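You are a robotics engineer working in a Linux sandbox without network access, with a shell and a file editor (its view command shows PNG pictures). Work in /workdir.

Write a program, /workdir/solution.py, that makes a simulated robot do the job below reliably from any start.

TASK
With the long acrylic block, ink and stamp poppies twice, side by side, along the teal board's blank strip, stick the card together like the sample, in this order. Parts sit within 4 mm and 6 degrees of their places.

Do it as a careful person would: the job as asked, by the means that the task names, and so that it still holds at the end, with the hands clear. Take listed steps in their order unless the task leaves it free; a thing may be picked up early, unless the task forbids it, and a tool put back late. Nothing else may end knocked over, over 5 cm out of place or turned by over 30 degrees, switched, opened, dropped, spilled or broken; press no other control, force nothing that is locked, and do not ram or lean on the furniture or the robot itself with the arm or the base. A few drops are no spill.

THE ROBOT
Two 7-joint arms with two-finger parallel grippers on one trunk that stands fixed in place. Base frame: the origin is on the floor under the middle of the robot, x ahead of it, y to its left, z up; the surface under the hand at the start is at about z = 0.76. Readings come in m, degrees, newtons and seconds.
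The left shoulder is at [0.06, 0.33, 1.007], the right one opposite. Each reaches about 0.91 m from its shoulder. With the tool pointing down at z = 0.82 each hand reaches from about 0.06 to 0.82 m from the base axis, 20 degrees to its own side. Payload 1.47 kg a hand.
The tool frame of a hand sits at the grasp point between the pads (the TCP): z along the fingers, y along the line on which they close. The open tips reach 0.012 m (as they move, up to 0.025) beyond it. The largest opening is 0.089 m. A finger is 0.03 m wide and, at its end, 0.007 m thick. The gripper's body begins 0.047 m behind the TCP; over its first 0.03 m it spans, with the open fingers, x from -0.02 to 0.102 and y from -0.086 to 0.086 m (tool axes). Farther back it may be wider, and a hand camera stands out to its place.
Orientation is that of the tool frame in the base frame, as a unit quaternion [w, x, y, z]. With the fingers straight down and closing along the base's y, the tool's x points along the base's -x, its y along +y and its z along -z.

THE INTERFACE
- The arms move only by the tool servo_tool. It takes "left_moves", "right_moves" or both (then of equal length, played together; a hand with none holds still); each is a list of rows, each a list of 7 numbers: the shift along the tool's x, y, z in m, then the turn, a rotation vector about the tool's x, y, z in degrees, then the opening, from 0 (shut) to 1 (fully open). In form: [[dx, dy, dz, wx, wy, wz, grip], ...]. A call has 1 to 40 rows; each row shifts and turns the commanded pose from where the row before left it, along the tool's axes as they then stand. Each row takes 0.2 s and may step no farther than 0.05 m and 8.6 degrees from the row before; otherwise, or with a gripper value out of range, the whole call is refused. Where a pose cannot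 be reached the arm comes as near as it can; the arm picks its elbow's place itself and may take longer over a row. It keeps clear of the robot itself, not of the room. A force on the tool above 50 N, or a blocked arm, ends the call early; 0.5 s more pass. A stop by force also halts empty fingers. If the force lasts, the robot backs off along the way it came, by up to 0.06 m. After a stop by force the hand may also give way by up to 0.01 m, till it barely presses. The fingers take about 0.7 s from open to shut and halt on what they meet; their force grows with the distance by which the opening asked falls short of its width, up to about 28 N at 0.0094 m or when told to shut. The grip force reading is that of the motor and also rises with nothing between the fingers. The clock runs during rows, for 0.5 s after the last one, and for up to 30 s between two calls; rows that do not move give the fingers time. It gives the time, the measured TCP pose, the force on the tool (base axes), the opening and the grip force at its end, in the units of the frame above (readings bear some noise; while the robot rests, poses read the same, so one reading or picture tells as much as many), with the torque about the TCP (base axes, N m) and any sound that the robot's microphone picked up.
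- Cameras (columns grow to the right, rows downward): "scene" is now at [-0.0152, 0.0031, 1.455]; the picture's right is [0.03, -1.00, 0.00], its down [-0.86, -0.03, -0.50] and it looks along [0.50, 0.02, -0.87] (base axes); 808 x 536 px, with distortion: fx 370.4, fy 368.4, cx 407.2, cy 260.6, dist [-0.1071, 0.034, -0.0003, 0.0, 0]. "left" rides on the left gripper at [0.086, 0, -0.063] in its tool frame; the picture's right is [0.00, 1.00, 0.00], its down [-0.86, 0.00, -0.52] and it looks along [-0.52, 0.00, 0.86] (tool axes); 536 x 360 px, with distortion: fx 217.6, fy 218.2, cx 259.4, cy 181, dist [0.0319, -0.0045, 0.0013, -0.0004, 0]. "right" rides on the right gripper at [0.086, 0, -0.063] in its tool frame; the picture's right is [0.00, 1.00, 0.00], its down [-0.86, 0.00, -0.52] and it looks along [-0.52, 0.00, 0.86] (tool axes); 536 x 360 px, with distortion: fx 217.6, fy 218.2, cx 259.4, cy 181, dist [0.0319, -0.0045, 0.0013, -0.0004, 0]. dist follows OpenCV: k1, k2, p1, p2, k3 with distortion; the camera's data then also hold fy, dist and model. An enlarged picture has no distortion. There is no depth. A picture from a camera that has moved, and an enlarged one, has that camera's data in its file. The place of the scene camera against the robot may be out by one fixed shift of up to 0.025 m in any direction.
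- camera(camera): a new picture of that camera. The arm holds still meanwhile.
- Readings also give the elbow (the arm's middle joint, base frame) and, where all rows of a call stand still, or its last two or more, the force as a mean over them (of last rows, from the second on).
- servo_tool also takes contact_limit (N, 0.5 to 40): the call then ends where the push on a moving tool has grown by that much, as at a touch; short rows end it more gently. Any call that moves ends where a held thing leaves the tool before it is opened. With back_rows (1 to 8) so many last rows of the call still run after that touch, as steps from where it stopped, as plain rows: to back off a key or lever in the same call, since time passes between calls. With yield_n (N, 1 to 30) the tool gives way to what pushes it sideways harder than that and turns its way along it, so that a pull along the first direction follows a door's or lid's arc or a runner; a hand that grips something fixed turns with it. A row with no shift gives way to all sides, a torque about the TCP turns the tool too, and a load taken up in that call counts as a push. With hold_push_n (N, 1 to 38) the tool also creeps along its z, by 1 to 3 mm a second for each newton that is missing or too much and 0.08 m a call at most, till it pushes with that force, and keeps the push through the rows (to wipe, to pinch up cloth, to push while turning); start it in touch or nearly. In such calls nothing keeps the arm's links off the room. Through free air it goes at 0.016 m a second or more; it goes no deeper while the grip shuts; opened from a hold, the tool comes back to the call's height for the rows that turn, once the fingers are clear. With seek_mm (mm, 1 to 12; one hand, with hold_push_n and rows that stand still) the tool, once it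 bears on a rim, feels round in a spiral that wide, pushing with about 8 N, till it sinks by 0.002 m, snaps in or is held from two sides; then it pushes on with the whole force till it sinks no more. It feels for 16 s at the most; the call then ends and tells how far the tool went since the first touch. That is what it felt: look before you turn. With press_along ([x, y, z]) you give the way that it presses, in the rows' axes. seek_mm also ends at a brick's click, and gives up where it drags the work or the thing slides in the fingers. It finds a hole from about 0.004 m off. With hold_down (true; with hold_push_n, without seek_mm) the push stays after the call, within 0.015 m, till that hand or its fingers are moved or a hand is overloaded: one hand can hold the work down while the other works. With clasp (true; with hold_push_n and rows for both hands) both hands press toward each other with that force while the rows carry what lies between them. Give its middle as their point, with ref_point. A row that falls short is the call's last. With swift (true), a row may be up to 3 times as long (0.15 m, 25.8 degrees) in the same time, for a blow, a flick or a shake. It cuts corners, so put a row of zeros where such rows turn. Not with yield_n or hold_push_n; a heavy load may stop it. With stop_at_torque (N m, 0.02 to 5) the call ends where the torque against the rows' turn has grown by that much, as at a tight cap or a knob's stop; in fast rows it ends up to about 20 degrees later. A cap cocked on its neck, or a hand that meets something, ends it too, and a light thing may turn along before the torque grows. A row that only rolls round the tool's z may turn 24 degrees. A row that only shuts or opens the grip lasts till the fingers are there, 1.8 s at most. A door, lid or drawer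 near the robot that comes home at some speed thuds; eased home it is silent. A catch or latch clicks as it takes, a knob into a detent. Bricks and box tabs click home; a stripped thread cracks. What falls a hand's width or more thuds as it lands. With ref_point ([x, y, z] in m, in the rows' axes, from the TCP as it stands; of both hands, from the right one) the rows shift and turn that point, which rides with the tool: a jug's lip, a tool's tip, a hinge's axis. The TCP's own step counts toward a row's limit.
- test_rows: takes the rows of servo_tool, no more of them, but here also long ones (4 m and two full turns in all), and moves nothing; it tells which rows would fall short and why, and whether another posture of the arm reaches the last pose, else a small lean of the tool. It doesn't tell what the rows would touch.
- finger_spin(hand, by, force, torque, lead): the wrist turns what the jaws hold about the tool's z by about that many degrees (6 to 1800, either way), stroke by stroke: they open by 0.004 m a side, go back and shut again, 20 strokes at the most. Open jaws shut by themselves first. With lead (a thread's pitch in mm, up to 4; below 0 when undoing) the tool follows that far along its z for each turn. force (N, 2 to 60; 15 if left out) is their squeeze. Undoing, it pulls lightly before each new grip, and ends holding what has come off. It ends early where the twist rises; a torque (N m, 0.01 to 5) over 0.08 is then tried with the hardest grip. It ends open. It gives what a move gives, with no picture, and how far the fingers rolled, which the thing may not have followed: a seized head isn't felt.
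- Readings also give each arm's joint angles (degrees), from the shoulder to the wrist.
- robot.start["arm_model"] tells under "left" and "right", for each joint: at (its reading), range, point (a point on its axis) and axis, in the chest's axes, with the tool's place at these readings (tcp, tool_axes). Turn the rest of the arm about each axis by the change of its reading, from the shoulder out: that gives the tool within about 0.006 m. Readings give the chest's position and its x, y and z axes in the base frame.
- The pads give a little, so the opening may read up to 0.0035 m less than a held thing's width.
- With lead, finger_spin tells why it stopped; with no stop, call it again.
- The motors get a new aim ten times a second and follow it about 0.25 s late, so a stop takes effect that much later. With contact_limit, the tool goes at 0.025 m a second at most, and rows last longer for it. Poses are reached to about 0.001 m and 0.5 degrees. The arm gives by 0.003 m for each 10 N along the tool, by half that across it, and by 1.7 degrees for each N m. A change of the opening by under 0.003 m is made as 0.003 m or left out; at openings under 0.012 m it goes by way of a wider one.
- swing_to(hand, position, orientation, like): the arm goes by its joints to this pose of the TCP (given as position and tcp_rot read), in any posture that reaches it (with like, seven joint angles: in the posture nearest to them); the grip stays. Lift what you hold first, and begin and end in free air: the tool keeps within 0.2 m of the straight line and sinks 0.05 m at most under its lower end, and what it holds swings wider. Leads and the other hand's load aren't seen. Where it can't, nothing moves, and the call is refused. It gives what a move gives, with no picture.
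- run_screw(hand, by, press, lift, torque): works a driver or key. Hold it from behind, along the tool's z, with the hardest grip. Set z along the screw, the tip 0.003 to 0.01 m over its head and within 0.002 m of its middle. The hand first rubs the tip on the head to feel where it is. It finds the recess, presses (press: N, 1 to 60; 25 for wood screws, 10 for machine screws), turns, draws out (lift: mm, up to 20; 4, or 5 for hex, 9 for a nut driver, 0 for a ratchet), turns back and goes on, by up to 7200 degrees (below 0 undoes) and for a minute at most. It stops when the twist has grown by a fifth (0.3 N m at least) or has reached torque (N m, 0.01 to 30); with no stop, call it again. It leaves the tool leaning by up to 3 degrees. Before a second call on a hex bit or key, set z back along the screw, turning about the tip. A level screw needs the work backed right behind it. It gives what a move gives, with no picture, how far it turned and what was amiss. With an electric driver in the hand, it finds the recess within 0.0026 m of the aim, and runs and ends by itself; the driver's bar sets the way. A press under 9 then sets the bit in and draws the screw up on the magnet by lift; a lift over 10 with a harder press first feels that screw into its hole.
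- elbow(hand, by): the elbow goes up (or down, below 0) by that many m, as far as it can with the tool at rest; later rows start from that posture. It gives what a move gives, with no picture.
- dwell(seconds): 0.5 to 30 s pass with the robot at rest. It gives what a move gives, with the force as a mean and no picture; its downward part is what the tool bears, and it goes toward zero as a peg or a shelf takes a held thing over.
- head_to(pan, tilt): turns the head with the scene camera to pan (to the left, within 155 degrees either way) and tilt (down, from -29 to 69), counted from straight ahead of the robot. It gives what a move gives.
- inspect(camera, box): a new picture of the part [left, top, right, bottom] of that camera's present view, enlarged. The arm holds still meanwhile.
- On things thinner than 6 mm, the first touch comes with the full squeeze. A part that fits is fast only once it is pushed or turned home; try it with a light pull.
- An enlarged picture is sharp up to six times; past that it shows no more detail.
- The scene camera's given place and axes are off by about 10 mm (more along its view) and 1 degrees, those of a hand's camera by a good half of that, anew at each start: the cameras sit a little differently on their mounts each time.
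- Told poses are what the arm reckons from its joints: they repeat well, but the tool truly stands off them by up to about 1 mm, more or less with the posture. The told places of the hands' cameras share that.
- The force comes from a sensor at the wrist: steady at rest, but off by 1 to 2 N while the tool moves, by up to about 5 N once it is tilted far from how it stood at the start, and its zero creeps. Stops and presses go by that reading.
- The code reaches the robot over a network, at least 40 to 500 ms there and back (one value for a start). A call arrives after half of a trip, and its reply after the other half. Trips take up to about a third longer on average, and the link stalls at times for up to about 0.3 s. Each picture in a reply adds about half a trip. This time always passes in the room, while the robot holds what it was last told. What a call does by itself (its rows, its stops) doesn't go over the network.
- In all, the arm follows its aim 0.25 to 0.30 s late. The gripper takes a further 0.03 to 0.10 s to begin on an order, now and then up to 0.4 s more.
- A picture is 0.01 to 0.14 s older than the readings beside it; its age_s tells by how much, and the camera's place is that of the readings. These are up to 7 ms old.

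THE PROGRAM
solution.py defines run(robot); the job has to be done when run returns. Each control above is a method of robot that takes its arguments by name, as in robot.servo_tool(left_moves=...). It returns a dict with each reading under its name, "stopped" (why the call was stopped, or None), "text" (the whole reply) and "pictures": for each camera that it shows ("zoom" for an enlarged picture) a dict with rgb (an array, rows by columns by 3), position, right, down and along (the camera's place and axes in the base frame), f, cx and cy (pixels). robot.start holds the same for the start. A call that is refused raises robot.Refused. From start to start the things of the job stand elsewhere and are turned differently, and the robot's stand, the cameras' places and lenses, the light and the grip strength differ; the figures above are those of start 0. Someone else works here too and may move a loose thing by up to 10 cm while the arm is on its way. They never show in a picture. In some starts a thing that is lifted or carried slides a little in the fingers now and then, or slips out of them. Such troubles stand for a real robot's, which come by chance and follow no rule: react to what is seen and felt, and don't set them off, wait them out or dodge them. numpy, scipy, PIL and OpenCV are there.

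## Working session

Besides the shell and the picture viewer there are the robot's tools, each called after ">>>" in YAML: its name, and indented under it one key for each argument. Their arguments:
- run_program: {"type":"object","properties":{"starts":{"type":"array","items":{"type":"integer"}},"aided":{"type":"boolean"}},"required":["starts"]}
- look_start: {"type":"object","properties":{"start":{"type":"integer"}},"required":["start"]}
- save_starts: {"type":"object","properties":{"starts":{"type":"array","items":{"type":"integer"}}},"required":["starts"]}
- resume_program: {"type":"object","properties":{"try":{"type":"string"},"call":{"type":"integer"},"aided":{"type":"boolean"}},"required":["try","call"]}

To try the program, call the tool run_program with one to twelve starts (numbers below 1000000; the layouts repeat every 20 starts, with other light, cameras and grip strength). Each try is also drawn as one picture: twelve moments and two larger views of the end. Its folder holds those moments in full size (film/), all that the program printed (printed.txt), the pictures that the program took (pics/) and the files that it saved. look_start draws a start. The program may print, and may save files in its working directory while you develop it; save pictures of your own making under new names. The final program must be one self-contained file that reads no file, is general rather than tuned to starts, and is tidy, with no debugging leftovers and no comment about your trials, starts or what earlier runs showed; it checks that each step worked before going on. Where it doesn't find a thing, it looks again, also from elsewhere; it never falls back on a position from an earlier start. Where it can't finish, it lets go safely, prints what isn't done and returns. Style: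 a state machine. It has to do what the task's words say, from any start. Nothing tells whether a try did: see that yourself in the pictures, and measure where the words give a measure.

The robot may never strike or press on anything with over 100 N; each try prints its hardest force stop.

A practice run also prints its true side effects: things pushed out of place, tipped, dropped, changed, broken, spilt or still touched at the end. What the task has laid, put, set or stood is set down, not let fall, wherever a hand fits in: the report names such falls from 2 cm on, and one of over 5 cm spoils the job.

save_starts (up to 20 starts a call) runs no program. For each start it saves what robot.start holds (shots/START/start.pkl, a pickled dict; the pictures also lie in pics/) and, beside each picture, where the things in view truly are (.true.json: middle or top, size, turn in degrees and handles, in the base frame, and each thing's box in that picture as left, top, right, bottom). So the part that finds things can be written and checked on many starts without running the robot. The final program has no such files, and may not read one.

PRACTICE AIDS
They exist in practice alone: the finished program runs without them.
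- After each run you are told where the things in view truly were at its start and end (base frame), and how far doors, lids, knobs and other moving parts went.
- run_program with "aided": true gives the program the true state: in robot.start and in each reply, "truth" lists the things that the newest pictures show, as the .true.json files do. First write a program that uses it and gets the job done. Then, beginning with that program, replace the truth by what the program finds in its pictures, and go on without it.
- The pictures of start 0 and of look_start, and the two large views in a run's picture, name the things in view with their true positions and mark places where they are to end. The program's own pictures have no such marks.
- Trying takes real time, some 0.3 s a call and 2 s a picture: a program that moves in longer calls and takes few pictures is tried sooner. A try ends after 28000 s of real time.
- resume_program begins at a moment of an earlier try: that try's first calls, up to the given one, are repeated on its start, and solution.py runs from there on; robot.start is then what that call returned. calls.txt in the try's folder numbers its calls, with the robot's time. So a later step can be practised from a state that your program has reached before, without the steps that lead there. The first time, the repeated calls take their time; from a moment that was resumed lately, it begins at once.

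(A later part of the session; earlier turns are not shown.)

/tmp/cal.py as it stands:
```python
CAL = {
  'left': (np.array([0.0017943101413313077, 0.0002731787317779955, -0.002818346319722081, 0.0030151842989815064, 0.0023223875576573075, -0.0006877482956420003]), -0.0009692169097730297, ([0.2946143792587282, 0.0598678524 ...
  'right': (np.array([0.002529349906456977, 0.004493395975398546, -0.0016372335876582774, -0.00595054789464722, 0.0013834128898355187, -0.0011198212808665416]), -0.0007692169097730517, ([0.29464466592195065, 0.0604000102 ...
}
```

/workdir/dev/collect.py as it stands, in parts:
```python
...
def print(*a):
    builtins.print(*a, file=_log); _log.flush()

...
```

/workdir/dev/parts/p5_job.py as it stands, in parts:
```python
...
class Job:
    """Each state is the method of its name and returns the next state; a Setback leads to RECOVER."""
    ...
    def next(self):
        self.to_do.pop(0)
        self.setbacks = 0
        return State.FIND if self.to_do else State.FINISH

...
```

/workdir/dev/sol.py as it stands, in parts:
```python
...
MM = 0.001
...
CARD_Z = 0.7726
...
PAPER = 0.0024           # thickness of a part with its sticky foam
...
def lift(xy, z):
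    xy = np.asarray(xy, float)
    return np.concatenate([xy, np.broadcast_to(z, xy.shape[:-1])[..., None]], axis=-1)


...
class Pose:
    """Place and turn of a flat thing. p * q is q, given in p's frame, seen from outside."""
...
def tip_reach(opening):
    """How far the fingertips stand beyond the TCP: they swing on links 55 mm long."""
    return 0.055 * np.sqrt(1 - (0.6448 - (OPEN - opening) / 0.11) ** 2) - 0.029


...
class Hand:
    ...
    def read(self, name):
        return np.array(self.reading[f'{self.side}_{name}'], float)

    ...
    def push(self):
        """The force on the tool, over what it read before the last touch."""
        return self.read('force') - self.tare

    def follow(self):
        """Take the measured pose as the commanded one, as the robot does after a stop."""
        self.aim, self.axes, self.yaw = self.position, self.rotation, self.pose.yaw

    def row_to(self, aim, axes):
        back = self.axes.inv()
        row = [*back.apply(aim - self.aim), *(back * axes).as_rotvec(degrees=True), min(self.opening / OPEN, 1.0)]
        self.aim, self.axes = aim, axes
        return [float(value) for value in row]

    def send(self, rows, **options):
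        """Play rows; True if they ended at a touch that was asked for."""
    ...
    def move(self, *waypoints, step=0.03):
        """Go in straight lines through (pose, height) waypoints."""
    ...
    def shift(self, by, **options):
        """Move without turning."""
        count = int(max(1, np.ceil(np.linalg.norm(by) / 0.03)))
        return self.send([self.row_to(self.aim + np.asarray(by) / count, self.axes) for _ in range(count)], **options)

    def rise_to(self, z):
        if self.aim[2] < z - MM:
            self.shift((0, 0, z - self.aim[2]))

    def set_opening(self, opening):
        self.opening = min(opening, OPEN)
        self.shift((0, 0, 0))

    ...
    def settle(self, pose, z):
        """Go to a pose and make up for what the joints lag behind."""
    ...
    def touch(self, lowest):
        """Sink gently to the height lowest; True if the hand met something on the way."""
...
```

```bash
cd /workdir; cat dev/explib.py; cat dev/mkexp.sh; for s in 14 8; do grep -nE "^PRESS|press [0-9]|wiped|^NEXT" runs/056_start$s/log.txt | cut -c1-150 | sed -n 7,40p; echo; done
```

```text
LAST = {}
def tr(r, w):
    t = [t for t in r.get('truth', []) if w in t['name']]
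    if t: LAST[w] = np.array([*(round(v*1000) for v in t[0]['centre']), round(t[0].get('yaw')), round(t[0].get('tilt'))])
    return LAST[w]
out = open('exp.txt', 'w')
def log(*a): print(*a, file=out, flush=True)
def setup(robot):
    job = Job(robot); h = job.left
    h.fix, h.level, card = CAL['left']; h.card = Pose(*card)
    h.yaw = 80; h.follow()
    t = card_parts(h.card, h, h)[4]; job.to_do = [t]
    r = robot.camera(camera='left')
    for w in ('red paper', 'orange paper', 'cream', 'strip'): tr(r, w)
    return job, h
def beside(h, name, d):
    h.rise_to(0.806)
    xy = tr(h.reading, name)[:2] * MM - np.array(d) * 29.5 * MM + (0.001, 0)
    z = CARD_Z + tip_reach(0)
    if h.opening: h.set_opening(0)
    h.move((Pose(xy, 90), 0.806)); h.settle(Pose(xy, 90), z + 4 * MM)
    if h.touch(z + 0.7 * MM): log('   landed', h.position)
def strength(h, name, d, most=16, step=0.4):
    d = np.array(d, float); p0 = tr(h.reading, name) - tr(h.reading, 'cream')
    beside(h, name, d); F = []
    h.shift(lift(d * 1.5 * MM, 0))
    for k in range(16):
        h.shift(lift(d * step * MM, 0)); F.append(round(float(-h.push[:2] @ d), 1))
        moved = tr(h.reading, name) - tr(h.reading, 'cream') - p0
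        if F[-1] > most or moved[:2] @ d >= 3 or F[-1] < max(F) - 2.5: break
    h.shift(lift(-d * 4 * MM, 0)); h.shift((0, 0, 0.008))
    log('   side', F, 'moved', tr(h.reading, name) - tr(h.reading, 'cream') - p0, 'card', tr(h.reading, 'cream'))
def press(job, h, name, force, seconds, rocking=False):
    xy = tr(h.reading, name)[:2] * MM
    h.move((Pose(xy, 90), 0.806)); job.feel(h, xy, CARD_Z + PAPER); peak = []
    send = h.send
    def s2(rows, **k):
        r = send(rows, **k); peak.append(round(float(h.push[2]), 1)); return r
    h.send = s2; h.press(force, seconds, rocking); del h.send
    h.shift((0, 0, 7 * MM)); s = tr(h.reading, name); cling = s[2] > 776
    log('press', force, seconds, 'rock' if rocking else '', peak, 'CLING' if cling else '', s)
    return cling
#!/bin/bash
# mkexp.sh runs/NNN_startK exp.py
cd /workdir
cat dev/parts/p[1-5]_*.py > dev/sol.py
python3 - "$1" > /tmp/cal.py <<'PY'
import pickle,sys,numpy as np
c=pickle.load(open(sys.argv[1]+'/cal.pkl','rb'))
print('CAL = {')
for k,(f,l,card) in c.items(): print(f'  {k!r}: (np.array({f.tolist()}), {float(l)}, ({card[0].tolist()}, {card[1]})),')
print('}')
PY
cat dev/sol.py /tmp/cal.py "$2" > solution.py
185:NEXT acrylic block call 190 t 221.7 cpu 23
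219:PRESS strip call 215 t 248.7 cpu 25
223:   press 7 [0.0,0.0,-0.2][-0.4,-1.6,8.6] [0.1,0.1,-0.1][-0.6,-0.7,2.7]
224:   wiped F [-0.1, -1.5, 2.4]
233:   press 5 [0.1,0.3,-0.2][-0.9,-2.8,8.4] [0.2,0.3,-0.1][-0.4,-0.6,2.6]
234:   wiped F [0.0, -1.3, 2.6]
246:NEXT strip call 251 t 283.8 cpu 27
293:PRESS lower border call 295 t 337.7 cpu 29
298:   press 4 [0.2,0.2,-0.2][-1.5,-3.3,8.9] [0.1,0.1,0.0][0.0,0.2,0.8]
299:   wiped F [0.0, -1.6, 3.0]
308:   press 5 [0.0,0.1,-0.5][-0.9,-2.5,8.6] [0.1,0.1,-0.1][0.0,-0.3,0.9]
309:   wiped F [-0.1, -0.4, 0.7]
321:NEXT lower border call 326 t 368.2 cpu 30
365:PRESS upper border call 371 t 424.6 cpu 32
372:   press 6 [0.1,-0.4,-0.3][-0.4,-1.5,8.5] [0.2,-0.3,-0.1][-0.4,0.3,1.0]
373:   wiped F [-0.1, 0.0, 0.6]
382:   press 5 [0.1,0.0,-0.2][-1.8,-2.0,8.4] [0.1,0.1,0.0][-0.6,-0.7,2.8]
383:   wiped F [-0.6, -1.6, 2.5]
395:NEXT upper border call 405 t 458.7 cpu 34
430:PRESS orange poppy call 434 t 496.1 cpu 34
436:   press 5 [0.0,-0.1,-0.3][-1.2,1.5,8.4] [-0.3,-0.3,-0.1][0.5,0.7,2.3]
437:   wiped F [-0.4, -1.7, 2.4]
449:NEXT orange poppy call 453 t 519.3 cpu 35
486:PRESS red poppy call 480 t 553.0 cpu 35
492:   press 5 [0.2,-0.1,-0.3][-2.7,1.1,9.7] [0.2,-0.1,-0.2][-0.4,1.1,3.3]
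493:   wiped F [0.0, 1.8, 2.7]
505:NEXT red poppy call 499 t 576.1 cpu 36
539:PRESS banner call 524 t 603.6 cpu 37
546:   press 6 [0.1,0.0,-0.2][-1.5,0.9,9.0] [0.2,-0.1,-0.1][-0.9,0.9,2.9]
549:   wiped F [-0.4, -1.3, 2.4]
561:NEXT banner call 545 t 628.3 cpu 38
594:PRESS orange poppy's centre call 571 t 653.7 cpu 38
604:   press 3 [0.4,-0.2,-0.4][-4.5,3.2,12.9] [0.4,-0.2,-0.2][-1.9,2.3,6.4]
605:   wiped F [1.2, -0.8, 2.2]

190:NEXT acrylic block call 210 t 289.2 cpu 25
225:PRESS strip call 236 t 322.1 cpu 27
229:   press 5 [0.1,0.3,-0.2][-1.6,-2.8,9.0] [0.1,0.2,0.0][0.8,0.5,0.8]
231:   wiped F [0.5, 1.2, 1.4]
240:   press 5 [0.1,0.2,-0.1][-2.1,-1.4,8.5] [0.1,0.2,0.0][-0.3,-0.4,3.0]
241:   wiped F [0.1, 1.8, 2.0]
253:NEXT strip call 269 t 362.1 cpu 29
291:PRESS lower border call 298 t 406.7 cpu 30
295:   press 5 [0.2,0.0,-0.4][-1.6,-1.7,8.3] [0.3,0.0,0.0][-0.2,-0.6,1.2]
297:   wiped F [-0.5, -2.0, 3.1]
306:   press 5 [0.1,0.1,-0.2][-0.6,-2.4,8.3] [0.1,0.1,-0.1][-0.6,-1.6,2.5]
307:   wiped F [-0.1, -2.6, 3.6]
319:NEXT lower border call 329 t 444.1 cpu 32
357:PRESS upper border call 358 t 489.5 cpu 33
364:   press 5 [-0.1,-0.6,-0.4][-1.6,-2.3,8.9] [0.0,-0.6,-0.2][-0.3,-0.1,3.2]
366:   wiped F [-0.6, -1.7, 3.4]
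377:   press 5 [-0.4,0.2,-0.3][-1.0,-1.7,8.8] [-0.7,0.2,-0.1][0.1,-0.1,0.7]
378:   wiped F [-0.3, -1.8, 2.6]
390:NEXT upper border call 392 t 530.4 cpu 35
436:PRESS orange poppy call 429 t 589.4 cpu 35
441:   press 5 [0.3,0.4,-0.3][-1.0,1.3,8.7] [0.4,0.4,-0.1][-0.5,0.8,3.0]
442:   wiped F [-0.2, -1.6, 2.9]
454:NEXT orange poppy call 446 t 615.7 cpu 36
504:PRESS red poppy call 480 t 664.1 cpu 37
510:   press 5 [0.1,-0.2,-0.3][-1.7,1.2,8.4] [0.1,-0.3,-0.2][-0.9,0.6,2.7]
511:   wiped F [0.3, -1.2, 1.8]
523:NEXT red poppy call 496 t 683.2 cpu 37
564:PRESS banner call 525 t 728.0 cpu 38
571:   press 3 [0.2,-0.2,-0.2][-2.1,2.7,8.3] [0.2,-0.2,-0.1][-0.5,1.0,3.2]
572:   wiped F [0.2, -1.3, 2.7]
584:NEXT banner call 542 t 747.4 cpu 39
620:PRESS orange poppy's centre call 566 t 776.8 cpu 39
626:   press 5 [0.1,-0.1,-0.3][-1.6,1.7,9.0] [0.1,-0.2,-0.1][-0.8,0.6,2.8]
627:   wiped F [-0.3, -1.4, 2.8]
```

```bash
cd /workdir; awk '/^PRESS red poppy/{p++} p>=1' runs/056_start10/log.txt | grep -vE "pic |cardfit|settle" | head -75 | cut -c1-170
```

```text
PRESS red poppy call 483 t 565.0 cpu 46
   open 0.0 gap 0.0 gf 22.3 at [303.1, -60.0, 829.7] F [0.0, 0.4, 0.0]
   touch True at [303.8, -60.6, 800.4] tip 775.1 low 797.3 F [-0.2, 0.2, 0.8]
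   press 7 [0.0,0.0,-0.3][-0.8,1.8,10.0] [0.0,0.0,-0.1][-0.4,0.9,3.2]
      true red dotted border: (323, -40, 774, -89, 0)
      true red paper poppy: (303, -59, 774, -91, 0)
      true orange paper poppy: (304, -91, 774, -93, 0)
   wiped F [0.1, 0.0, 2.2]
   lift 775.1 q 0.97
   lift 778.1 q 0.92
   lift 779.6 q 0.86
   lift 781.1 q 0.79
FIND red poppy call 501 t 581.2 cpu 46
   see red poppy (303.2,-57.1,-1.3) q 0.93 near (303.9,-59.9,-1.2) base 772.6 card (-41.2,-18.8,-1.0)
   LAID red poppy pressed False err (-0.9,1.8,-0.9) gap 2.1
PRESS red poppy call 504 t 584.1 cpu 46
   open 0.0 gap 0.0 gf 22.5 at [303.7, -59.8, 830.9] F [-0.3, 0.1, 0.0]
      true red paper poppy: (304, -59, 774, -91, 0)
   touch True at [303.8, -57.2, 800.5] tip 775.2 low 797.3 F [-0.2, 0.0, 0.6]
      true red dotted border: (392, -39, 774, -89, 0)
   press 5 [-0.4,-0.1,-0.3][-1.3,1.5,8.5] [-0.4,-0.1,-0.1][0.0,0.5,3.0]
   wiped F [0.5, 1.8, 2.9]
      true blank strip: (358, -39, 775, -88, 1)
      true red dotted border: (322, -40, 775, -88, 1)
      true red dotted border: (392, -38, 775, -88, 1)
      true red paper poppy: (302, -60, 780, -91, 0)
      true orange paper poppy: (304, -91, 774, -92, 1)
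      true cream card base: (344, -40, 773, -90, 1)
   lift 774.9 q 0.96
   lift 777.9 q 0.93
   lift 779.4 q 0.80
   lift 780.9 q 0.67
FIND red poppy call 519 t 597.9 cpu 47
      true red paper poppy: (303, -60, 803, -91, 0)
      true red paper poppy: (320, -63, 804, -110, 1)
   see red poppy None q 0.60 near (303.2,-57.1,-1.3) base 772.6
      true red paper poppy: (320, -62, 913, -110, 1)
      true red paper poppy: (320, -87, 913, -92, 1)
   see red poppy None q 0.53 near (303.2,-57.1,-1.3) base 760.0
   see red poppy None q 0.57 near (303.2,-57.1,-1.3) base 772.6
   see red poppy None q 0.58 near (303.2,-57.1,-1.3) base 778.8
      true red paper poppy: (360, -168, 912, -92, 1)
   see red poppy None q 0.55 near (303.2,-57.1,-1.3) base 760.0
   see red poppy None q 0.58 near (303.2,-57.1,-1.3) base 772.6
   see red poppy None q 0.59 near (303.2,-57.1,-1.3) base 778.8
      true red paper poppy: (362, 3, 913, -92, 2)
      true red paper poppy: (362, 3, 913, -92, 1)
   see red poppy None q 0.38 near (303.2,-57.1,-1.3) base 760.0
   see red poppy None q 0.37 near (303.2,-57.1,-1.3) base 772.6
   see red poppy None q 0.34 near (303.2,-57.1,-1.3) base 778.8
      true red paper poppy: (368, 250, 1052, -92, 1)
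      true red paper poppy: (369, 500, 1055, -91, 1)
      true red paper poppy: (369, 500, 1055, -91, 2)
      true red paper poppy: (368, 501, 1055, -91, 2)
   see red poppy (417.6,-50.8,-0.9) q 0.96 near (303.2,-57.1,-1.3) base 772.6 card (73.5,-12.0,-0.5)
      true red paper poppy: (368, 500, 1055, -91, 2)
   see red poppy (417.8,-50.9,-0.9) q 0.97 near (503.2,-57.1,-1.3) base 772.6 card (73.7,-12.2,-0.5)
   see red poppy (417.5,-50.4,7.7) q 0.92 near (303.2,-307.1,-1.3) base 772.6 card (73.3,-11.7,8.1)
   see red poppy (417.7,-51.0,-5.1) q 0.95 near (303.2,192.9,-1.3) base 772.6 card (73.5,-12.3,-4.7)
   see red poppy (417.4,-51.7,-15.4) q 0.87 near (503.2,-307.1,-1.3) base 772.6 card (73.3,-13.0,-15.0)
   see red poppy (417.8,-50.5,7.7) q 0.94 near (503.2,192.9,-1.3) base 772.6 card (73.7,-11.7,8.1)
   SETBACK find the red poppy is nowhere in sight
RECOVER red poppy call 543 t 612.2 cpu 49
      true red paper poppy: (320, -89, 915, -92, 1)
      true red paper poppy: (320, -89, 914, -92, 1)
   see red poppy None q 0.52 near (303.2,-57.1,-1.3) base 760.0
   see red poppy None q 0.56 near (303.2,-57.1,-1.3) base 772.6
   see red poppy None q 0.58 near (303.2,-57.1,-1.3) base 778.8
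      true red paper poppy: (359, -168, 914, -92, 1)
   see red poppy None q 0.58 near (303.2,-57.1,-1.3) base 760.0
   see red poppy None q 0.60 near (303.2,-57.1,-1.3) base 772.6
   see red poppy None q 0.60 near (303.2,-57.1,-1.3) base 778.8
      true red paper poppy: (361, 2, 913, -92, 1)
      true red paper poppy: (361, 2, 914, -92, 1)
   see red poppy None q 0.35 near (303.2,-57.1,-1.3) base 760.0
```

```bash
cd /workdir/dev; cat > lib2.py <<'EOF'

out = open('exp.txt', 'w')
def log(*a): print(*a, file=out, flush=True)
class X:
    def __init__(s, robot, side, name, half, thick=PAPER, base=CARD_Z, near=None):
        s.robot = robot; s.job = Job(robot); s.h = h = getattr(s.job, side)
        h.fix, h.level, card = CAL[side]; h.card = Pose(*card); h.yaw = 90 * h.sign; h.follow()
        s.T = {}; s.note(robot.camera(camera=side)); s.use(name, half, thick, base, near)
        s.card0 = s.T['cream card base'][0]['centre'][:2]; s.off = h.card.xy - s.card0
    def use(s, name, half, thick=PAPER, base=CARD_Z, near=None):
        s.name, s.half, s.thick, s.base, s.near = name, np.array(half) * MM, thick, base, near
    def note(s, r):
        seen = {}
        for t in r.get('truth', []): seen.setdefault(t['name'], []).append(t)
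        s.T.update(seen)
    def get(s, name=None):
        s.note(s.h.reading); ts = s.T[name or s.name]
        if len(ts) > 1:
            c = np.array(s.T['cream card base'][0]['centre'][:2]) + np.array(s.near) * MM
            ts = sorted(ts, key=lambda t: np.linalg.norm(t['centre'][:2] - c))
        return np.array(ts[0]['centre'])
    def rel(s): return np.round((s.get() - s.get('cream card base')) * 1000).astype(int)
    def pose(s, xy): return Pose(xy, 90 * s.h.sign)
    def over(s, xy, up=4 * MM):
        h = s.h; z = s.base + s.thick + tip_reach(0)
        if h.opening: h.rise_to(z + 0.01); h.set_opening(0)
        h.rise_to(z + 5 * MM); h.move((s.pose(xy), z + 5 * MM)); h.settle(s.pose(xy), z + up)
    def test(s, d, most=3.0, axis=0):
        """side push along d (+1/-1) of axis; returns (bonded, text)"""
        h = s.h; e = np.eye(2)[axis] * d; p0 = s.rel()
        s.over(s.get()[:2] + s.off - e * (s.half[axis] + (8, 15)[axis] * MM + 2.5 * MM))
        if h.touch(s.base + 0.8 * MM + tip_reach(0)): log('  landed')
        h.shift(lift(e * 1.0 * MM, 0)); F = []
        for k in range(30):
            h.shift(lift(e * 0.5 * MM, 0)); F.append(round(float(-h.push[:2] @ e), 1))
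            moved = (s.rel() - p0)[:2] @ e
            if F[-1] > most or moved >= 2 or F[-1] < max(F) - 2: break
        h.shift(lift(-e * 3 * MM, 0)); h.shift((0, 0, 8 * MM))
        ok = F[-1] > most and moved < 2
        return ok, f"{'BOND' if ok else 'free'} max {max(F)} moved {moved:.0f}"
    def press(s, force, seconds=1.0, at=(0, 0), wipe=0):
        h = s.h; s.over(s.get()[:2] + s.off + np.array(at) * MM); p0 = s.rel(); z0 = s.get()[2]
        h.touch(s.base + s.thick + tip_reach(0) - 3 * MM); peak = []; send = h.send
        def s2(rows, **k):
            r = send(rows, **k); peak.append(round(float(h.push[2]), 1)); return r
        h.send = s2; h.press(force, seconds, rest=0.6 * MM if wipe else 0); del h.send
        if wipe: h.move((Pose(h.aim[:2] + (0, wipe * MM), h.yaw), h.aim[2]), step=1.1 * MM)
        text = f'F{max(peak)}'
        for k in range(6):
            h.shift((0, 0, 4 * MM))
            if s.get()[2] - z0 < 1.9 * MM: break
            text += f" CLING(card {s.get('cream card base')[2]*1000:.0f})"
            h.shift((0, 0, -4.4 * MM)); h.move((Pose(h.aim[:2] + (0, (-1) ** k * 3 * MM), h.yaw), h.aim[2]), step=1.1 * MM)
        m = s.rel() - p0
        return text + (f' slid {m}' if np.abs(m).max() > 1 else '')
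EOF
cat lib2.py - > exp20.py <<'EOF'
def run(robot):
    x = X(robot, 'right', 'blank strip', (28.5, 70)); d = 1
    log('fresh', x.test(d)[1])
    plan = [(3, (0, 0), 0), (9, (0, 0), 0), (9, (0, 35), 0), (9, (0, -35), 0), (3, (0, 0), 0), (9, (0, 0), 3), (9, (0, 35), 3), (9, (0, -35), -3), (3, (0, 35), 0)] * 4
    for force, at, wipe in plan:
        a = x.rel()[0]; d = -1 if a > 18 else 1 if a < 2 else d
        t = x.press(force, at=at, wipe=wipe)
        log(force, at, 'wipe' if wipe else '', t, '->', x.test(d)[1])
    log('strength', x.test(d, 12)[1])
EOF
./mkexp.sh runs/056_start14 dev/exp20.py
```

```text
(no output)
```

>>> resume_program:
  try: "056_start14"
  call: 215
  aided: true

```text
start 14: the program crashed; ended at 1551 s after 1467 calls; force stops 0; side effects: pc base tipped; pc base on the floor; pc strip on the floor; picture: runs/057_start14/film.png
truly, at the start (base frame, m): long acrylic block middle [0.617, -0.267, 0.772], turned 63.0 degrees; blank strip middle [0.337, -0.062, 0.78], turned -90.0 degrees; red dotted border middle [0.415, -0.062, 0.78], turned -90.0 degrees; red dotted border middle [0.457, -0.062, 0.78], turned -90.0 degrees; green banner middle [0.453, 0.27, 0.78], turned -90.0 degrees; red paper poppy middle [0.393, 0.308, 0.78], turned -90.0 degrees; orange paper poppy middle [0.393, 0.236, 0.78], turned -90.0 degrees; black poppy centre middle [0.329, 0.308, 0.781], turned -90.0 degrees; black poppy centre middle [0.329, 0.236, 0.781], turned -90.0 degrees; sample card easel middle [0.454, 0.11, 0.831], turned -90.0 degrees; teal layout board middle [0.385, 0.11, 0.769], turned -90.0 degrees; black ink pad middle [0.384, -0.232, 0.769], turned -1.0 degrees; cream card base middle [0.345, 0.11, 0.772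], turned -90.0 degrees; poppy field cling stamp middle [0.617, -0.267, 0.762], turned -117.0 degrees; dragonfly cling stamp middle [0.696, 0.298, 0.767], turned -79.0 degrees; grid paper middle [0.686, 0.148, 0.763], its own corners [[0.547, 0.364, 0.763], [0.546, -0.068, 0.763], [0.825, -0.069, 0.763], [0.826, 0.363, 0.763]], 100% lying open
truly, at the end (base frame, m): long acrylic block middle [0.616, -0.267, 0.772], turned 64.0 degrees; blank strip middle [0.292, 1.281, 0.001], turned 113.0 degrees; red dotted border middle [0.415, -0.062, 0.78], turned -90.0 degrees; red dotted border middle [0.457, -0.062, 0.78], turned -90.0 degrees; green banner middle [0.453, 0.27, 0.78], turned -90.0 degrees; red paper poppy middle [0.393, 0.308, 0.78], turned -90.0 degrees; orange paper poppy middle [0.393, 0.236, 0.78], turned -90.0 degrees; black poppy centre middle [0.329, 0.308, 0.781], turned -90.0 degrees; black poppy centre middle [0.329, 0.236, 0.781], turned -90.0 degrees; teal layout board middle [0.385, 0.11, 0.769], turned -90.0 degrees; sample card easel middle [0.476, 0.104, 0.831], turned -94.0 degrees; grid paper middle [0.686, 0.148, 0.763], its own corners [[0.547, 0.364, 0.763], [0.546, -0.068, 0.763], [0.825, -0.069, 0.763], [0.826, 0.363, 0.763]], 100% lying open; folded white card base middle [0.704, 0.172, 0.764], its own corners [[0.653, 0.242, 0.765], [0.653, 0.102, 0.765], [0.653, 0.102, 0.764], [0.653, 0.242, 0.764]], 52% lying open; poppy stamp case middle [0.748, 0.353, 0.77], turned -79.0 degrees; poppy stamp case lid middle [0.749, 0.35, 0.777], turned to -0.0 degrees (shut 0.0, open 184.0); white card strip middle [0.702, 0.145, 0.765], its own corners [[0.675, 0.216, 0.766], [0.672, 0.076, 0.765], [0.729, 0.075, 0.765], [0.732, 0.214, 0.766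]], 100% lying open
truly, parts that move: stamp cleaner spray trigger turns from 0 (shut) to 20 (open) degrees: -0 at the start, -0 to -0 on the way, -0 at the end; plate of the stamping platform turns from 0 (shut) to 108 (open) degrees: -0.2 at the start, -0.2 to -0.2 on the way, -0.2 at the end; poppy stamp case lid turns from 0 (shut) to 184 (open) degrees: -0 at the start, -0 to -0 on the way, -0 at the end
Traceback (most recent call last):
  File "solution.py", line 1392, in run
    log(force, at, 'wipe' if wipe else '', t, '->', x.test(d)[1])
                                                    ~~~~~~^^^
  File "solution.py", line 1360, in test
    s.over(s.get()[:2] + s.off - e * (s.half[axis] + (8, 15)[axis] * MM + 2.5 * MM))
    ~~~~~~^^^^^^^^^^^^^^^^^^^^^^^^^^^^^^^^^^^^^^^^^^^^^^^^^^^^^^^^^^^^^^^^^^^^^^^^^^
  File "solution.py", line 1356, in over
    h.rise_to(z + 5 * MM); h.move((s.pose(xy), z + 5 * MM)); h.settle(s.pose(xy), z + up)
                           ~~~~~~^^^^^^^^^^^^^^^^^^^^^^^^^^
  File "solution.py", line 593, in move
    self.send([self.row_to(point[:3], downward(point[3])) for point in stretch])
    ~~~~~~~~~^^^^^^^^^^^^^^^^^^^^^^^^^^^^^^^^^^^^^^^^^^^^^^^^^^^^^^^^^^^^^^^^^^^
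  File "solution.py", line 580, in send
    raise Setback(stopped or f'the {self.side} arm fell short')
<run_path>.Setback: the right arm fell short
```

```bash
cd /workdir; cat $(ls -d runs/* | tail -1)/exp.txt
```

```text
fresh free max 2.8 moved 1
3 (0, 0)  F2.8 -> BOND max 3.6 moved 0
  landed
9 (0, 0)  F9.2 slid [ 0  1 -3] -> free max 1.6 moved 0
9 (0, 35)  F9.7 -> free max 2.1 moved 0
9 (0, -35)  F8.6 -> free max 1.8 moved 0
3 (0, 0)  F4.6 -> free max 2.4 moved 2
9 (0, 0) wipe F8.7 -> free max 3.0 moved 1
9 (0, 35) wipe F9.8 -> free max 1.9 moved 0
9 (0, -35) wipe F9.9 -> free max 1.7 moved 0
3 (0, 35)  F4.6 -> free max 1.8 moved 0
3 (0, 0)  F4.7 -> free max 1.7 moved 1
9 (0, 0)  F8.5 -> free max 2.0 moved 0
9 (0, 35)  F9.0 -> free max 1.9 moved 1
9 (0, -35)  F9.4 CLING(card 774) -> free max 2.1 moved 1
3 (0, 0)  F4.7 -> free max 1.9 moved 0
9 (0, 0) wipe F8.6 -> free max 1.8 moved 1
9 (0, 35) wipe F8.4 -> free max 1.8 moved 1
9 (0, -35) wipe F9.4 -> free max 2.3 moved 1
3 (0, 35)  F2.8 -> free max 2.3 moved 0
3 (0, 0)  F4.7 -> free max 3.0 moved 0
9 (0, 0)  F8.3 -> free max 2.2 moved 0
9 (0, 35)  F8.4 -> free max 0.3 moved 0
9 (0, -35)  F9.5 -> free max 0.2 moved -1
3 (0, 0)  F4.5 -> free max 0.6 moved 0
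9 (0, 0) wipe F9.8 -> free max 0.3 moved 1
9 (0, 35) wipe F9.6 -> free max 0.6 moved 0
9 (0, -35) wipe F8.5 -> free max 0.3 moved 0
3 (0, 35)  F4.6 -> free max 0.0 moved 1
```

```bash
cd /workdir/dev; python3 - <<'EOF'
s=open('lib2.py').read()
a=s.index("    def test("); b=s.index("    def press(")
s=s[:a]+'''    def card(s):
        c = s.get('cream card base'); t = s.T['cream card base'][0]
        return f"card {np.round((c[:2] - s.card0) * 1000).astype(int)} z{c[2]*1000:.0f} t{t.get('tilt'):.0f}"
    def test(s, d, most=2.5, axis=0):
        """side push along d (+1/-1) of axis; returns (bonded, text)"""
        h = s.h; e = np.eye(2)[axis] * d; p0 = s.rel()
        s.over(s.get()[:2] + s.off - e * (s.half[axis] + (8, 15)[axis] * MM + 2.5 * MM))
        if h.touch(s.base + 0.8 * MM + tip_reach(0)): log('  landed')
        h.shift(lift(e * 1.0 * MM, 0)); F = []
        for k in range(22):
            h.shift(lift(e * 0.5 * MM, 0)); F.append(round(float(-h.push[:2] @ e), 1))
            moved = (s.rel() - p0)[:2] @ e
            if F[-1] > most or moved >= 3: break
        h.shift(lift(-e * 3 * MM, 0)); h.shift((0, 0, 8 * MM))
        ok = moved < 3
        return ok, f"{'BOND' if ok else 'FREE'} n{len(F)} {F[-4:]} max {max(F)} moved {moved:.0f} {s.card()}"
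'''+s[b:]
open('lib2.py','w').write(s)
EOF
cat lib2.py - > exp20.py <<'EOF'
def run(robot):
    x = X(robot, 'right', 'blank strip', (28.5, 70)); d = -1
    log('fresh', x.test(d, axis=1)[1])
    plan = [(3, (0, 0), 0), (9, (0, 0), 0), (9, (0, 35), 0), (9, (0, -35), 0), (3, (0, 0), 0), (9, (0, 0), 3), (9, (0, 35), 3), (9, (0, -35), -3), (3, (0, 35), 0)] * 3
    for force, at, wipe in plan:
        d = -d
        t = x.press(force, at=at, wipe=wipe)
        log(force, at, 'wipe' if wipe else '', t, '->', x.test(d, axis=1)[1])
        if np.abs(x.get('cream card base')[:2] - x.card0).max() > 0.012: break
EOF
./mkexp.sh runs/056_start14 dev/exp20.py
```

```text
(no output)
```

>>> resume_program:
  try: "056_start14"
  call: 215
  aided: true

```text
start 14: the program ran to its end; ended at 1002 s after 805 calls; force stops 0; side effects: none; picture: runs/058_start14/film.png
truly, at the start (base frame, m): long acrylic block middle [0.617, -0.267, 0.772], turned 63.0 degrees; blank strip middle [0.337, -0.062, 0.78], turned -90.0 degrees; red dotted border middle [0.415, -0.062, 0.78], turned -90.0 degrees; red dotted border middle [0.457, -0.062, 0.78], turned -90.0 degrees; green banner middle [0.453, 0.27, 0.78], turned -90.0 degrees; red paper poppy middle [0.393, 0.308, 0.78], turned -90.0 degrees; orange paper poppy middle [0.393, 0.236, 0.78], turned -90.0 degrees; black poppy centre middle [0.329, 0.308, 0.781], turned -90.0 degrees; black poppy centre middle [0.329, 0.236, 0.781], turned -90.0 degrees; sample card easel middle [0.454, 0.11, 0.831], turned -90.0 degrees; teal layout board middle [0.385, 0.11, 0.769], turned -90.0 degrees; black ink pad middle [0.384, -0.232, 0.769], turned -1.0 degrees; cream card base middle [0.345, 0.11, 0.772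], turned -90.0 degrees; poppy field cling stamp middle [0.617, -0.267, 0.762], turned -117.0 degrees; dragonfly cling stamp middle [0.696, 0.298, 0.767], turned -79.0 degrees; grid paper middle [0.686, 0.148, 0.763], its own corners [[0.547, 0.364, 0.763], [0.546, -0.068, 0.763], [0.825, -0.069, 0.763], [0.826, 0.363, 0.763]], 100% lying open
truly, at the end (base frame, m): long acrylic block middle [0.616, -0.267, 0.772], turned 64.0 degrees; blank strip middle [0.359, 0.11, 0.774], turned -91.0 degrees; red dotted border middle [0.415, -0.062, 0.78], turned -90.0 degrees; red dotted border middle [0.457, -0.062, 0.78], turned -90.0 degrees; green banner middle [0.453, 0.27, 0.78], turned -90.0 degrees; red paper poppy middle [0.393, 0.308, 0.78], turned -90.0 degrees; orange paper poppy middle [0.393, 0.236, 0.78], turned -90.0 degrees; black poppy centre middle [0.329, 0.308, 0.781], turned -90.0 degrees; black poppy centre middle [0.329, 0.236, 0.781], turned -90.0 degrees; teal layout board middle [0.385, 0.11, 0.769], turned -90.0 degrees; cream card base middle [0.345, 0.11, 0.772], turned -90.0 degrees; sample card easel middle [0.454, 0.11, 0.831], turned -90.0 degrees; black ink pad middle [0.383, -0.231, 0.769], turned -1.0 degrees; grid paper middle [0.686, 0.148, 0.763], its own corners [[0.547, 0.364, 0.763], [0.546, -0.068, 0.763], [0.825, -0.069, 0.763], [0.826, 0.363, 0.763]], 100% lying open; white card strip middle [0.702, 0.145, 0.765], its own corners [[0.675, 0.216, 0.766], [0.672, 0.076, 0.765], [0.729, 0.075, 0.765], [0.732, 0.214, 0.766]], 100% lying open; folded white card base middle [0.704, 0.172, 0.764], its own corners [[0.653, 0.242, 0.765], [0.653, 0.102, 0.765], [0.653, 0.102, 0.764], [0.653, 0.242, 0.764]], 52% lying open
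```

```bash
cd /workdir; cat $(ls -d runs/* | tail -1)/exp.txt
```

```text
fresh BOND n9 [0.0, 0.0, 1.6, 2.6] max 2.6 moved 1 card [0 0] z772 t0
3 (0, 0)  F2.8 -> BOND n5 [0.0, 1.3, 1.7, 2.7] max 2.7 moved 0 card [0 0] z772 t0
9 (0, 0)  F9.6 -> BOND n9 [0.5, 0.8, 2.5, 2.6] max 2.6 moved 1 card [0 0] z772 t0
9 (0, 35)  F8.5 -> BOND n5 [0.2, 1.1, 1.7, 2.9] max 2.9 moved 0 card [0 0] z772 t0
9 (0, -35)  F9.0 -> BOND n8 [0.7, 0.3, 2.5, 3.0] max 3.0 moved 1 card [0 0] z772 t0
3 (0, 0)  F4.0 -> BOND n6 [-0.1, 1.8, 2.5, 5.0] max 5.0 moved 0 card [0 0] z772 t0
9 (0, 0) wipe F9.0 -> BOND n9 [0.0, 1.2, 1.9, 2.8] max 2.8 moved 1 card [0 0] z772 t0
9 (0, 35) wipe F8.6 -> BOND n5 [0.0, 0.1, 1.8, 2.9] max 2.9 moved 0 card [0 0] z772 t0
9 (0, -35) wipe F9.4 -> BOND n7 [0.0, 0.8, 1.2, 2.6] max 2.6 moved 0 card [0 0] z772 t0
3 (0, 35)  F4.6 -> BOND n7 [0.3, 0.2, 1.8, 3.2] max 3.2 moved 1 card [0 0] z772 t0
3 (0, 0)  F4.4 -> BOND n10 [0.3, 2.4, 2.4, 4.2] max 4.2 moved 1 card [0 0] z772 t0
9 (0, 0)  F9.4 -> BOND n8 [0.7, 2.4, 2.3, 4.5] max 4.5 moved 1 card [0 0] z772 t0
9 (0, 35)  F9.0 -> BOND n7 [0.1, 0.9, 1.0, 2.8] max 2.8 moved 1 card [0 0] z772 t0
9 (0, -35)  F9.0 CLING(card 775) -> BOND n4 [0.2, 1.0, 1.0, 3.3] max 3.3 moved 0 card [0 0] z772 t0
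3 (0, 0)  F2.8 -> BOND n8 [0.2, 0.9, 1.3, 2.7] max 2.7 moved 1 card [0 0] z772 t0
9 (0, 0) wipe F9.3 -> BOND n6 [0.1, 1.3, 2.1, 3.0] max 3.0 moved 0 card [0 0] z772 t0
9 (0, 35) wipe F9.3 -> BOND n8 [-0.1, 1.7, 2.3, 2.7] max 2.7 moved 1 card [0 0] z772 t0
9 (0, -35) wipe F9.6 -> BOND n8 [0.3, 0.5, 2.5, 3.1] max 3.1 moved 1 card [0 0] z772 t0
3 (0, 35)  F3.5 -> BOND n8 [0.0, 1.7, 2.5, 2.8] max 2.8 moved 1 card [0 0] z772 t0
3 (0, 0)  F4.7 -> BOND n7 [0.2, 0.1, 2.1, 2.9] max 2.9 moved 1 card [0 0] z772 t0
9 (0, 0)  F9.0 -> BOND n7 [0.3, 0.4, 2.0, 2.9] max 2.9 moved 1 card [0 0] z772 t0
9 (0, 35)  F8.9 -> BOND n5 [0.0, -0.1, 1.0, 2.6] max 2.6 moved 0 card [0 0] z772 t0
9 (0, -35)  F8.4 -> BOND n9 [1.0, 2.4, 2.5, 4.2] max 4.2 moved 1 card [0 0] z772 t0
3 (0, 0)  F4.1 -> BOND n5 [0.1, 0.1, 1.9, 3.1] max 3.1 moved -1 card [0 0] z772 t0
9 (0, 0) wipe F8.7 -> BOND n8 [0.2, 1.4, 1.9, 2.9] max 2.9 moved 1 card [0 0] z772 t0
9 (0, 35) wipe F8.5 -> BOND n6 [0.1, 1.5, 2.3, 3.0] max 3.0 moved -1 card [0 0] z772 t0
9 (0, -35) wipe F8.4 -> BOND n7 [0.4, 0.4, 1.2, 3.1] max 3.1 moved 1 card [0 0] z772 t0
3 (0, 35)  F2.8 -> BOND n5 [0.1, 0.2, 1.5, 3.0] max 3.0 moved -1 card [0 0] z772 t0
```

```bash
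cd /workdir/dev; grep -E "^FINISH|^NEXT" ../runs/056_start14/log.txt | cut -c1-50 | tr '\n' ';'; cat lib2.py - > exp21.py <<'EOF'
def run(robot):
    x = X(robot, 'left', 'blank strip', (28.5, 70))
    x.over(x.h.card.xy); x.note(robot.camera(camera='left')); x.note(robot.camera(camera='scene'))
    for k in range(2):
        log('strip', x.test(-1 if k == 0 else 1, axis=1)[1])
    x.use('red dotted border', (5, 70), near=(-20, 0)); x.off = x.off + (-5 * MM, 0)
    log('low', x.test(-1, axis=1)[1]); x.off = x.off + (5 * MM, 0)
    for b in (-52, -21):
        x.use('black poppy centre', (6, 6), 5 * MM, CARD_Z + PAPER, near=(-40, b))
        log('centre', b, x.test(1, axis=0)[1])
    x.use('blank strip', (28.5, 70)); log('strip', x.test(-1, axis=1)[1])
EOF
./mkexp.sh runs/056_start14 dev/exp21.py
```

```text
NEXT acrylic block call 190 t 221.7 cpu 23;NEXT strip call 251 t 283.8 cpu 27;NEXT lower border call 326 t 368.2 cpu 30;NEXT upper border call 405 t 458.7 cpu 34;NEXT orange poppy call 453 t 519.3 cpu 35;NEXT red poppy call 499 t 576.1 cpu 36;NEXT banner call 545 t 628.3 cpu 38;NEXT orange poppy's centre call 588 t 669.3 cpu 39;NEXT red poppy's centre call 631 t 711.1 cpu 39;FINISH  call 631 t 711.1 cpu 39;
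```

>>> resume_program:
  try: "056_start14"
  call: 631
  aided: true

```text
start 14: the program ran to its end; ended at 802 s after 104 calls; force stops 0; side effects: none; picture: runs/059_start14/film.png
truly, at the start (base frame, m): long acrylic block middle [0.617, -0.267, 0.772], turned 63.0 degrees; blank strip middle [0.337, -0.062, 0.78], turned -90.0 degrees; red dotted border middle [0.415, -0.062, 0.78], turned -90.0 degrees; red dotted border middle [0.457, -0.062, 0.78], turned -90.0 degrees; green banner middle [0.453, 0.27, 0.78], turned -90.0 degrees; red paper poppy middle [0.393, 0.308, 0.78], turned -90.0 degrees; orange paper poppy middle [0.393, 0.236, 0.78], turned -90.0 degrees; black poppy centre middle [0.329, 0.308, 0.781], turned -90.0 degrees; black poppy centre middle [0.329, 0.236, 0.781], turned -90.0 degrees; sample card easel middle [0.454, 0.11, 0.831], turned -90.0 degrees; teal layout board middle [0.385, 0.11, 0.769], turned -90.0 degrees; black ink pad middle [0.384, -0.232, 0.769], turned -1.0 degrees; cream card base middle [0.345, 0.11, 0.772], turned -90.0 degrees; poppy field cling stamp middle [0.617, -0.267, 0.762], turned -117.0 degrees; dragonfly cling stamp middle [0.696, 0.298, 0.767], turned -79.0 degrees; grid paper middle [0.686, 0.148, 0.763], its own corners [[0.547, 0.364, 0.763], [0.546, -0.068, 0.763], [0.825, -0.069, 0.763], [0.826, 0.363, 0.763]], 100% lying open
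truly, at the end (base frame, m): long acrylic block middle [0.616, -0.267, 0.772], turned 64.0 degrees; blank strip middle [0.36, 0.11, 0.774], turned -91.0 degrees; red dotted border middle [0.324, 0.11, 0.774], turned -91.0 degrees; red dotted border middle [0.395, 0.109, 0.774], turned -91.0 degrees; green banner middle [0.306, 0.14, 0.774], turned -90.0 degrees; red paper poppy middle [0.306, 0.089, 0.774], turned -88.0 degrees; orange paper poppy middle [0.305, 0.056, 0.774], turned -91.0 degrees; black poppy centre middle [0.309, 0.087, 0.777], turned -90.0 degrees; black poppy centre middle [0.307, 0.057, 0.777], turned -92.0 degrees; cream card base middle [0.346, 0.11, 0.772], turned -90.0 degrees; teal layout board middle [0.386, 0.11, 0.769], turned -90.0 degrees; sample card easel middle [0.454, 0.11, 0.831], turned -90.0 degrees; stamp cleaner spray trigger middle [0.548, -0.57, 0.94], turned to -0.0 degrees (shut 0.0, open 20.0); grid paper middle [0.686, 0.148, 0.763], its own corners [[0.547, 0.364, 0.763], [0.546, -0.068, 0.763], [0.825, -0.069, 0.763], [0.826, 0.363, 0.763]], 100% lying open; stamp cleaner spray middle [0.575, -0.585, 0.872], turned -30.0 degrees; white card strip middle [0.702, 0.145, 0.765], its own corners [[0.675, 0.216, 0.766], [0.672, 0.076, 0.765], [0.729, 0.075, 0.765], [0.732, 0.214, 0.766]], 100% lying open
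truly, parts that move: plate of the stamping platform turns from 0 (shut) to 108 (open) degrees: -0.2 at the start, -0.2 to -0.2 on the way, -0.2 at the end; poppy stamp case lid turns from 0 (shut) to 184 (open) degrees: -0 at the start, -0 to -0 on the way, -0 at the end; stamp cleaner spray trigger turns from 0 (shut) to 20 (open) degrees: -0 at the start, -0 to -0 on the way, -0 at the end
```

```bash
cd /workdir; cat $(ls -d runs/* | tail -1)/exp.txt
```

```text
strip BOND n10 [0.0, 2.5, 2.4, 5.4] max 5.4 moved 1 card [0 0] z772 t0
strip BOND n6 [-0.1, 1.4, 2.0, 3.3] max 3.3 moved 1 card [-1  0] z772 t0
low BOND n6 [0.1, 0.0, 2.4, 2.6] max 2.6 moved 1 card [0 0] z772 t0
centre -52 FREE n10 [0.0, 1.5, 0.1, 0.3] max 1.5 moved 3 card [0 0] z772 t0
centre -21 FREE n9 [0.0, -0.2, -0.2, 0.1] max 1.1 moved 3 card [0 0] z772 t0
strip BOND n6 [0.0, 0.1, 0.2, 2.6] max 2.6 moved 0 card [0 0] z772 t0
```

```bash
cd /workdir/dev; cat >> lib2.py <<'EOF'
    def fine(s, d, axis=0, most=6.0, step=0.15):
        h = s.h; e = np.eye(2)[axis] * d; p0 = s.rel()
        s.over(s.get()[:2] + s.off - e * (s.half[axis] + (8, 15)[axis] * MM + 2.0 * MM))
        if h.touch(s.base + 0.8 * MM + tip_reach(0)): log('  landed')
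        h.shift(lift(e * 1.0 * MM, 0)); F = []
        for k in range(45):
            h.shift(lift(e * step * MM, 0)); F.append(round(float(-h.push[:2] @ e), 1))
            moved = (s.rel() - p0)[:2] @ e
            if F[-1] > most or moved >= 2 + (max(F) < 0.8): break
        fz = round(float(h.push[2]), 1)
        h.shift(lift(-e * 3 * MM, 0)); h.shift((0, 0, 8 * MM))
        k = next((i for i, f in enumerate(F) if f > 0.4), len(F))
        return f"from {k}: {F[k:]} fz {fz} moved {moved:.0f} {s.card()}"
    def swift(s, d, axis=1):
        h = s.h; e = np.eye(2)[axis] * d; p0 = s.rel()
        s.over(s.get()[:2] + s.off - e * (s.half[axis] + (8, 15)[axis] * MM + 2.5 * MM))
        if h.touch(s.base + 0.8 * MM + tip_reach(0)): log('  landed')
        q = h.position
        stop = h.send([h.row_to(h.aim + lift(0.6 * MM * e, 0), h.axes) for _ in range(15)], contact_limit=2.5)
        t = f"stop {stop} went {np.linalg.norm(h.position - q) * 1000:.1f} F {np.round(h.push, 1)} moved {s.rel() - p0} {s.card()} {(h.reading['stopped'] or '')[:90]}"
        h.shift(lift(-e * 3 * MM, 0)); h.shift((0, 0, 8 * MM))
        return t
EOF
cat lib2.py - > exp22.py <<'EOF'
def run(robot):
    x = X(robot, 'left', 'blank strip', (28.5, 70))
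    x.over(x.h.card.xy); x.note(robot.camera(camera='left')); x.note(robot.camera(camera='scene'))
    for k in range(6):
        log('strip', x.swift((-1) ** (k + 1)))
    log('strip', x.fine(-1, 1))
    for b in (-52, -21):
        x.use('black poppy centre', (6, 6), 5 * MM, CARD_Z + PAPER, near=(-40, b)); d = 1
        log('centre', b, x.fine(d))
        for force, secs in ((3, 0.5), (9, 1), (20, 3)):
            d = -d; t = x.press(force, secs); log(' press', force, secs, t, x.fine(d))
EOF
./mkexp.sh runs/056_start14 dev/exp22.py
```

```text
(no output)
```

>>> resume_program:
  try: "056_start14"
  call: 631
  aided: true

```text
start 14: the program ran to its end; ended at 1257 s after 612 calls; force stops 0; side effects: none; picture: runs/060_start14/film.png
truly, at the start (base frame, m): long acrylic block middle [0.617, -0.267, 0.772], turned 63.0 degrees; blank strip middle [0.337, -0.062, 0.78], turned -90.0 degrees; red dotted border middle [0.415, -0.062, 0.78], turned -90.0 degrees; red dotted border middle [0.457, -0.062, 0.78], turned -90.0 degrees; green banner middle [0.453, 0.27, 0.78], turned -90.0 degrees; red paper poppy middle [0.393, 0.308, 0.78], turned -90.0 degrees; orange paper poppy middle [0.393, 0.236, 0.78], turned -90.0 degrees; black poppy centre middle [0.329, 0.308, 0.781], turned -90.0 degrees; black poppy centre middle [0.329, 0.236, 0.781], turned -90.0 degrees; sample card easel middle [0.454, 0.11, 0.831], turned -90.0 degrees; teal layout board middle [0.385, 0.11, 0.769], turned -90.0 degrees; black ink pad middle [0.384, -0.232, 0.769], turned -1.0 degrees; cream card base middle [0.345, 0.11, 0.772], turned -90.0 degrees; poppy field cling stamp middle [0.617, -0.267, 0.762], turned -117.0 degrees; dragonfly cling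 stamp middle [0.696, 0.298, 0.767], turned -79.0 degrees; grid paper middle [0.686, 0.148, 0.763], its own corners [[0.547, 0.364, 0.763], [0.546, -0.068, 0.763], [0.825, -0.069, 0.763], [0.826, 0.363, 0.763]], 100% lying open
truly, at the end (base frame, m): long acrylic block middle [0.616, -0.267, 0.772], turned 64.0 degrees; blank strip middle [0.36, 0.109, 0.774], turned -91.0 degrees; red dotted border middle [0.325, 0.11, 0.774], turned -91.0 degrees; red dotted border middle [0.395, 0.109, 0.774], turned -91.0 degrees; green banner middle [0.306, 0.14, 0.774], turned -90.0 degrees; red paper poppy middle [0.307, 0.092, 0.774], turned -84.0 degrees; orange paper poppy middle [0.305, 0.056, 0.774], turned -91.0 degrees; black poppy centre middle [0.31, 0.091, 0.777], turned -85.0 degrees; black poppy centre middle [0.307, 0.057, 0.777], turned -92.0 degrees; cream card base middle [0.346, 0.11, 0.772], turned -90.0 degrees; teal layout board middle [0.386, 0.11, 0.769], turned -90.0 degrees; sample card easel middle [0.454, 0.11, 0.831], turned -90.0 degrees; stamp cleaner spray trigger middle [0.548, -0.57, 0.94], turned to -0.0 degrees (shut 0.0, open 20.0); black ink pad middle [0.383, -0.231, 0.769], turned -1.0 degrees; stamp cleaner spray middle [0.575, -0.585, 0.872], turned -30.0 degrees; grid paper middle [0.686, 0.148, 0.763], its own corners [[0.547, 0.364, 0.763], [0.546, -0.068, 0.763], [0.825, -0.069, 0.763], [0.826, 0.363, 0.763]], 100% lying open
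truly, parts that move: stamp cleaner spray trigger turns from 0 (shut) to 20 (open) degrees: -0 at the start, -0 to -0 on the way, -0 at the end
```

```bash
cd /workdir; cat $(ls -d runs/* | tail -1)/exp.txt
```

```text
strip stop True went 4.1 F [0.2 1.  0. ] moved [ 0 -1  0] card [0 0] z772 t0 stopped in row 10 (left hand): the force on the tool changed by as much as was asked; the 
strip stop True went 4.8 F [0.5 0.7 3.2] moved [-1  0  0] card [0 0] z772 t0 stopped in row 10 (left hand): the force on the tool changed by as much as was asked; the 
strip stop True went 3.8 F [0.2 0.7 0. ] moved [0 0 0] card [0 0] z772 t0 stopped in row 9 (left hand): the force on the tool changed by as much as was asked; the c
strip stop True went 3.2 F [-0.3  0.5  0.7] moved [0 1 0] card [0 0] z772 t0 stopped in row 10 (left hand): the force on the tool changed by as much as was asked; the 
strip stop True went 3.5 F [0.4 1.1 0. ] moved [0 0 0] card [0 0] z772 t0 stopped in row 9 (left hand): the force on the tool changed by as much as was asked; the c
strip stop True went 4.2 F [0.3 0.1 0.8] moved [0 0 0] card [0 0] z772 t0 stopped in row 10 (left hand): the force on the tool changed by as much as was asked; the 
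strip from 36: [] fz 0.6 moved 3 card [0 0] z772 t0
centre -52 from 29: [0.6, 0.9, 1.0, 0.9, 0.9, 1.0, 1.0, 0.9, 0.9, 0.0] fz -0.3 moved 3 card [0 0] z772 t0
 press 3 0.5 F2.8 from 45: [] fz 0.0 moved 0 card [-1  0] z772 t0
 press 9 1 F10.2 from 27: [1.2, 1.4, 1.4, 1.4, 1.4, 1.4, 1.4, 1.5, 1.4, 0.6] fz 0.0 moved 2 card [0 0] z772 t0
 press 20 3 F18.7 from 45: [] fz -0.2 moved 0 card [0 0] z772 t0
centre -21 from 44: [] fz -0.2 moved 3 card [0 0] z772 t0
 press 3 0.5 F3.5 from 1: [0.5, 0.2, 0.2, 0.4, 0.3, 0.3, 0.3, 0.2, 0.3, 0.2, 0.3, 0.3, 0.3, 0.2, 0.3, 0.3, 0.3, 0.3, 0.3, 0.3, 0.3, 0.5, 0.4, 0.4, 0.4, 0.4, 0.4, 0.4, 0.4, 0.4, 0.5, 0.5, 0.5, 0.6, 0.5, 0.5, 0.5, 0.5, 0.5, 0.5, 0.5, 0.9, 0.6, 0.7] fz -0.4 moved -1 card [0 0] z772 t0
 press 9 1 F8.8 CLING(card 774) from 19: [0.5, 0.6, 0.5, 0.5, 0.4, 0.5, 0.5, 0.5, 0.4, 1.1, 1.1, 1.1, 1.2, 1.1, 1.2, 1.1, 1.1, 1.2, 2.4, 2.6, 2.7, 3.0, 2.9, 2.9, 2.9, 2.8] fz 1.3 moved 1 card [0 0] z772 t0
 press 20 3 F19.4 CLING(card 774) CLING(card 774) slid [0 3 0] from 45: [] fz 0.2 moved 0 card [0 0] z772 t0
```

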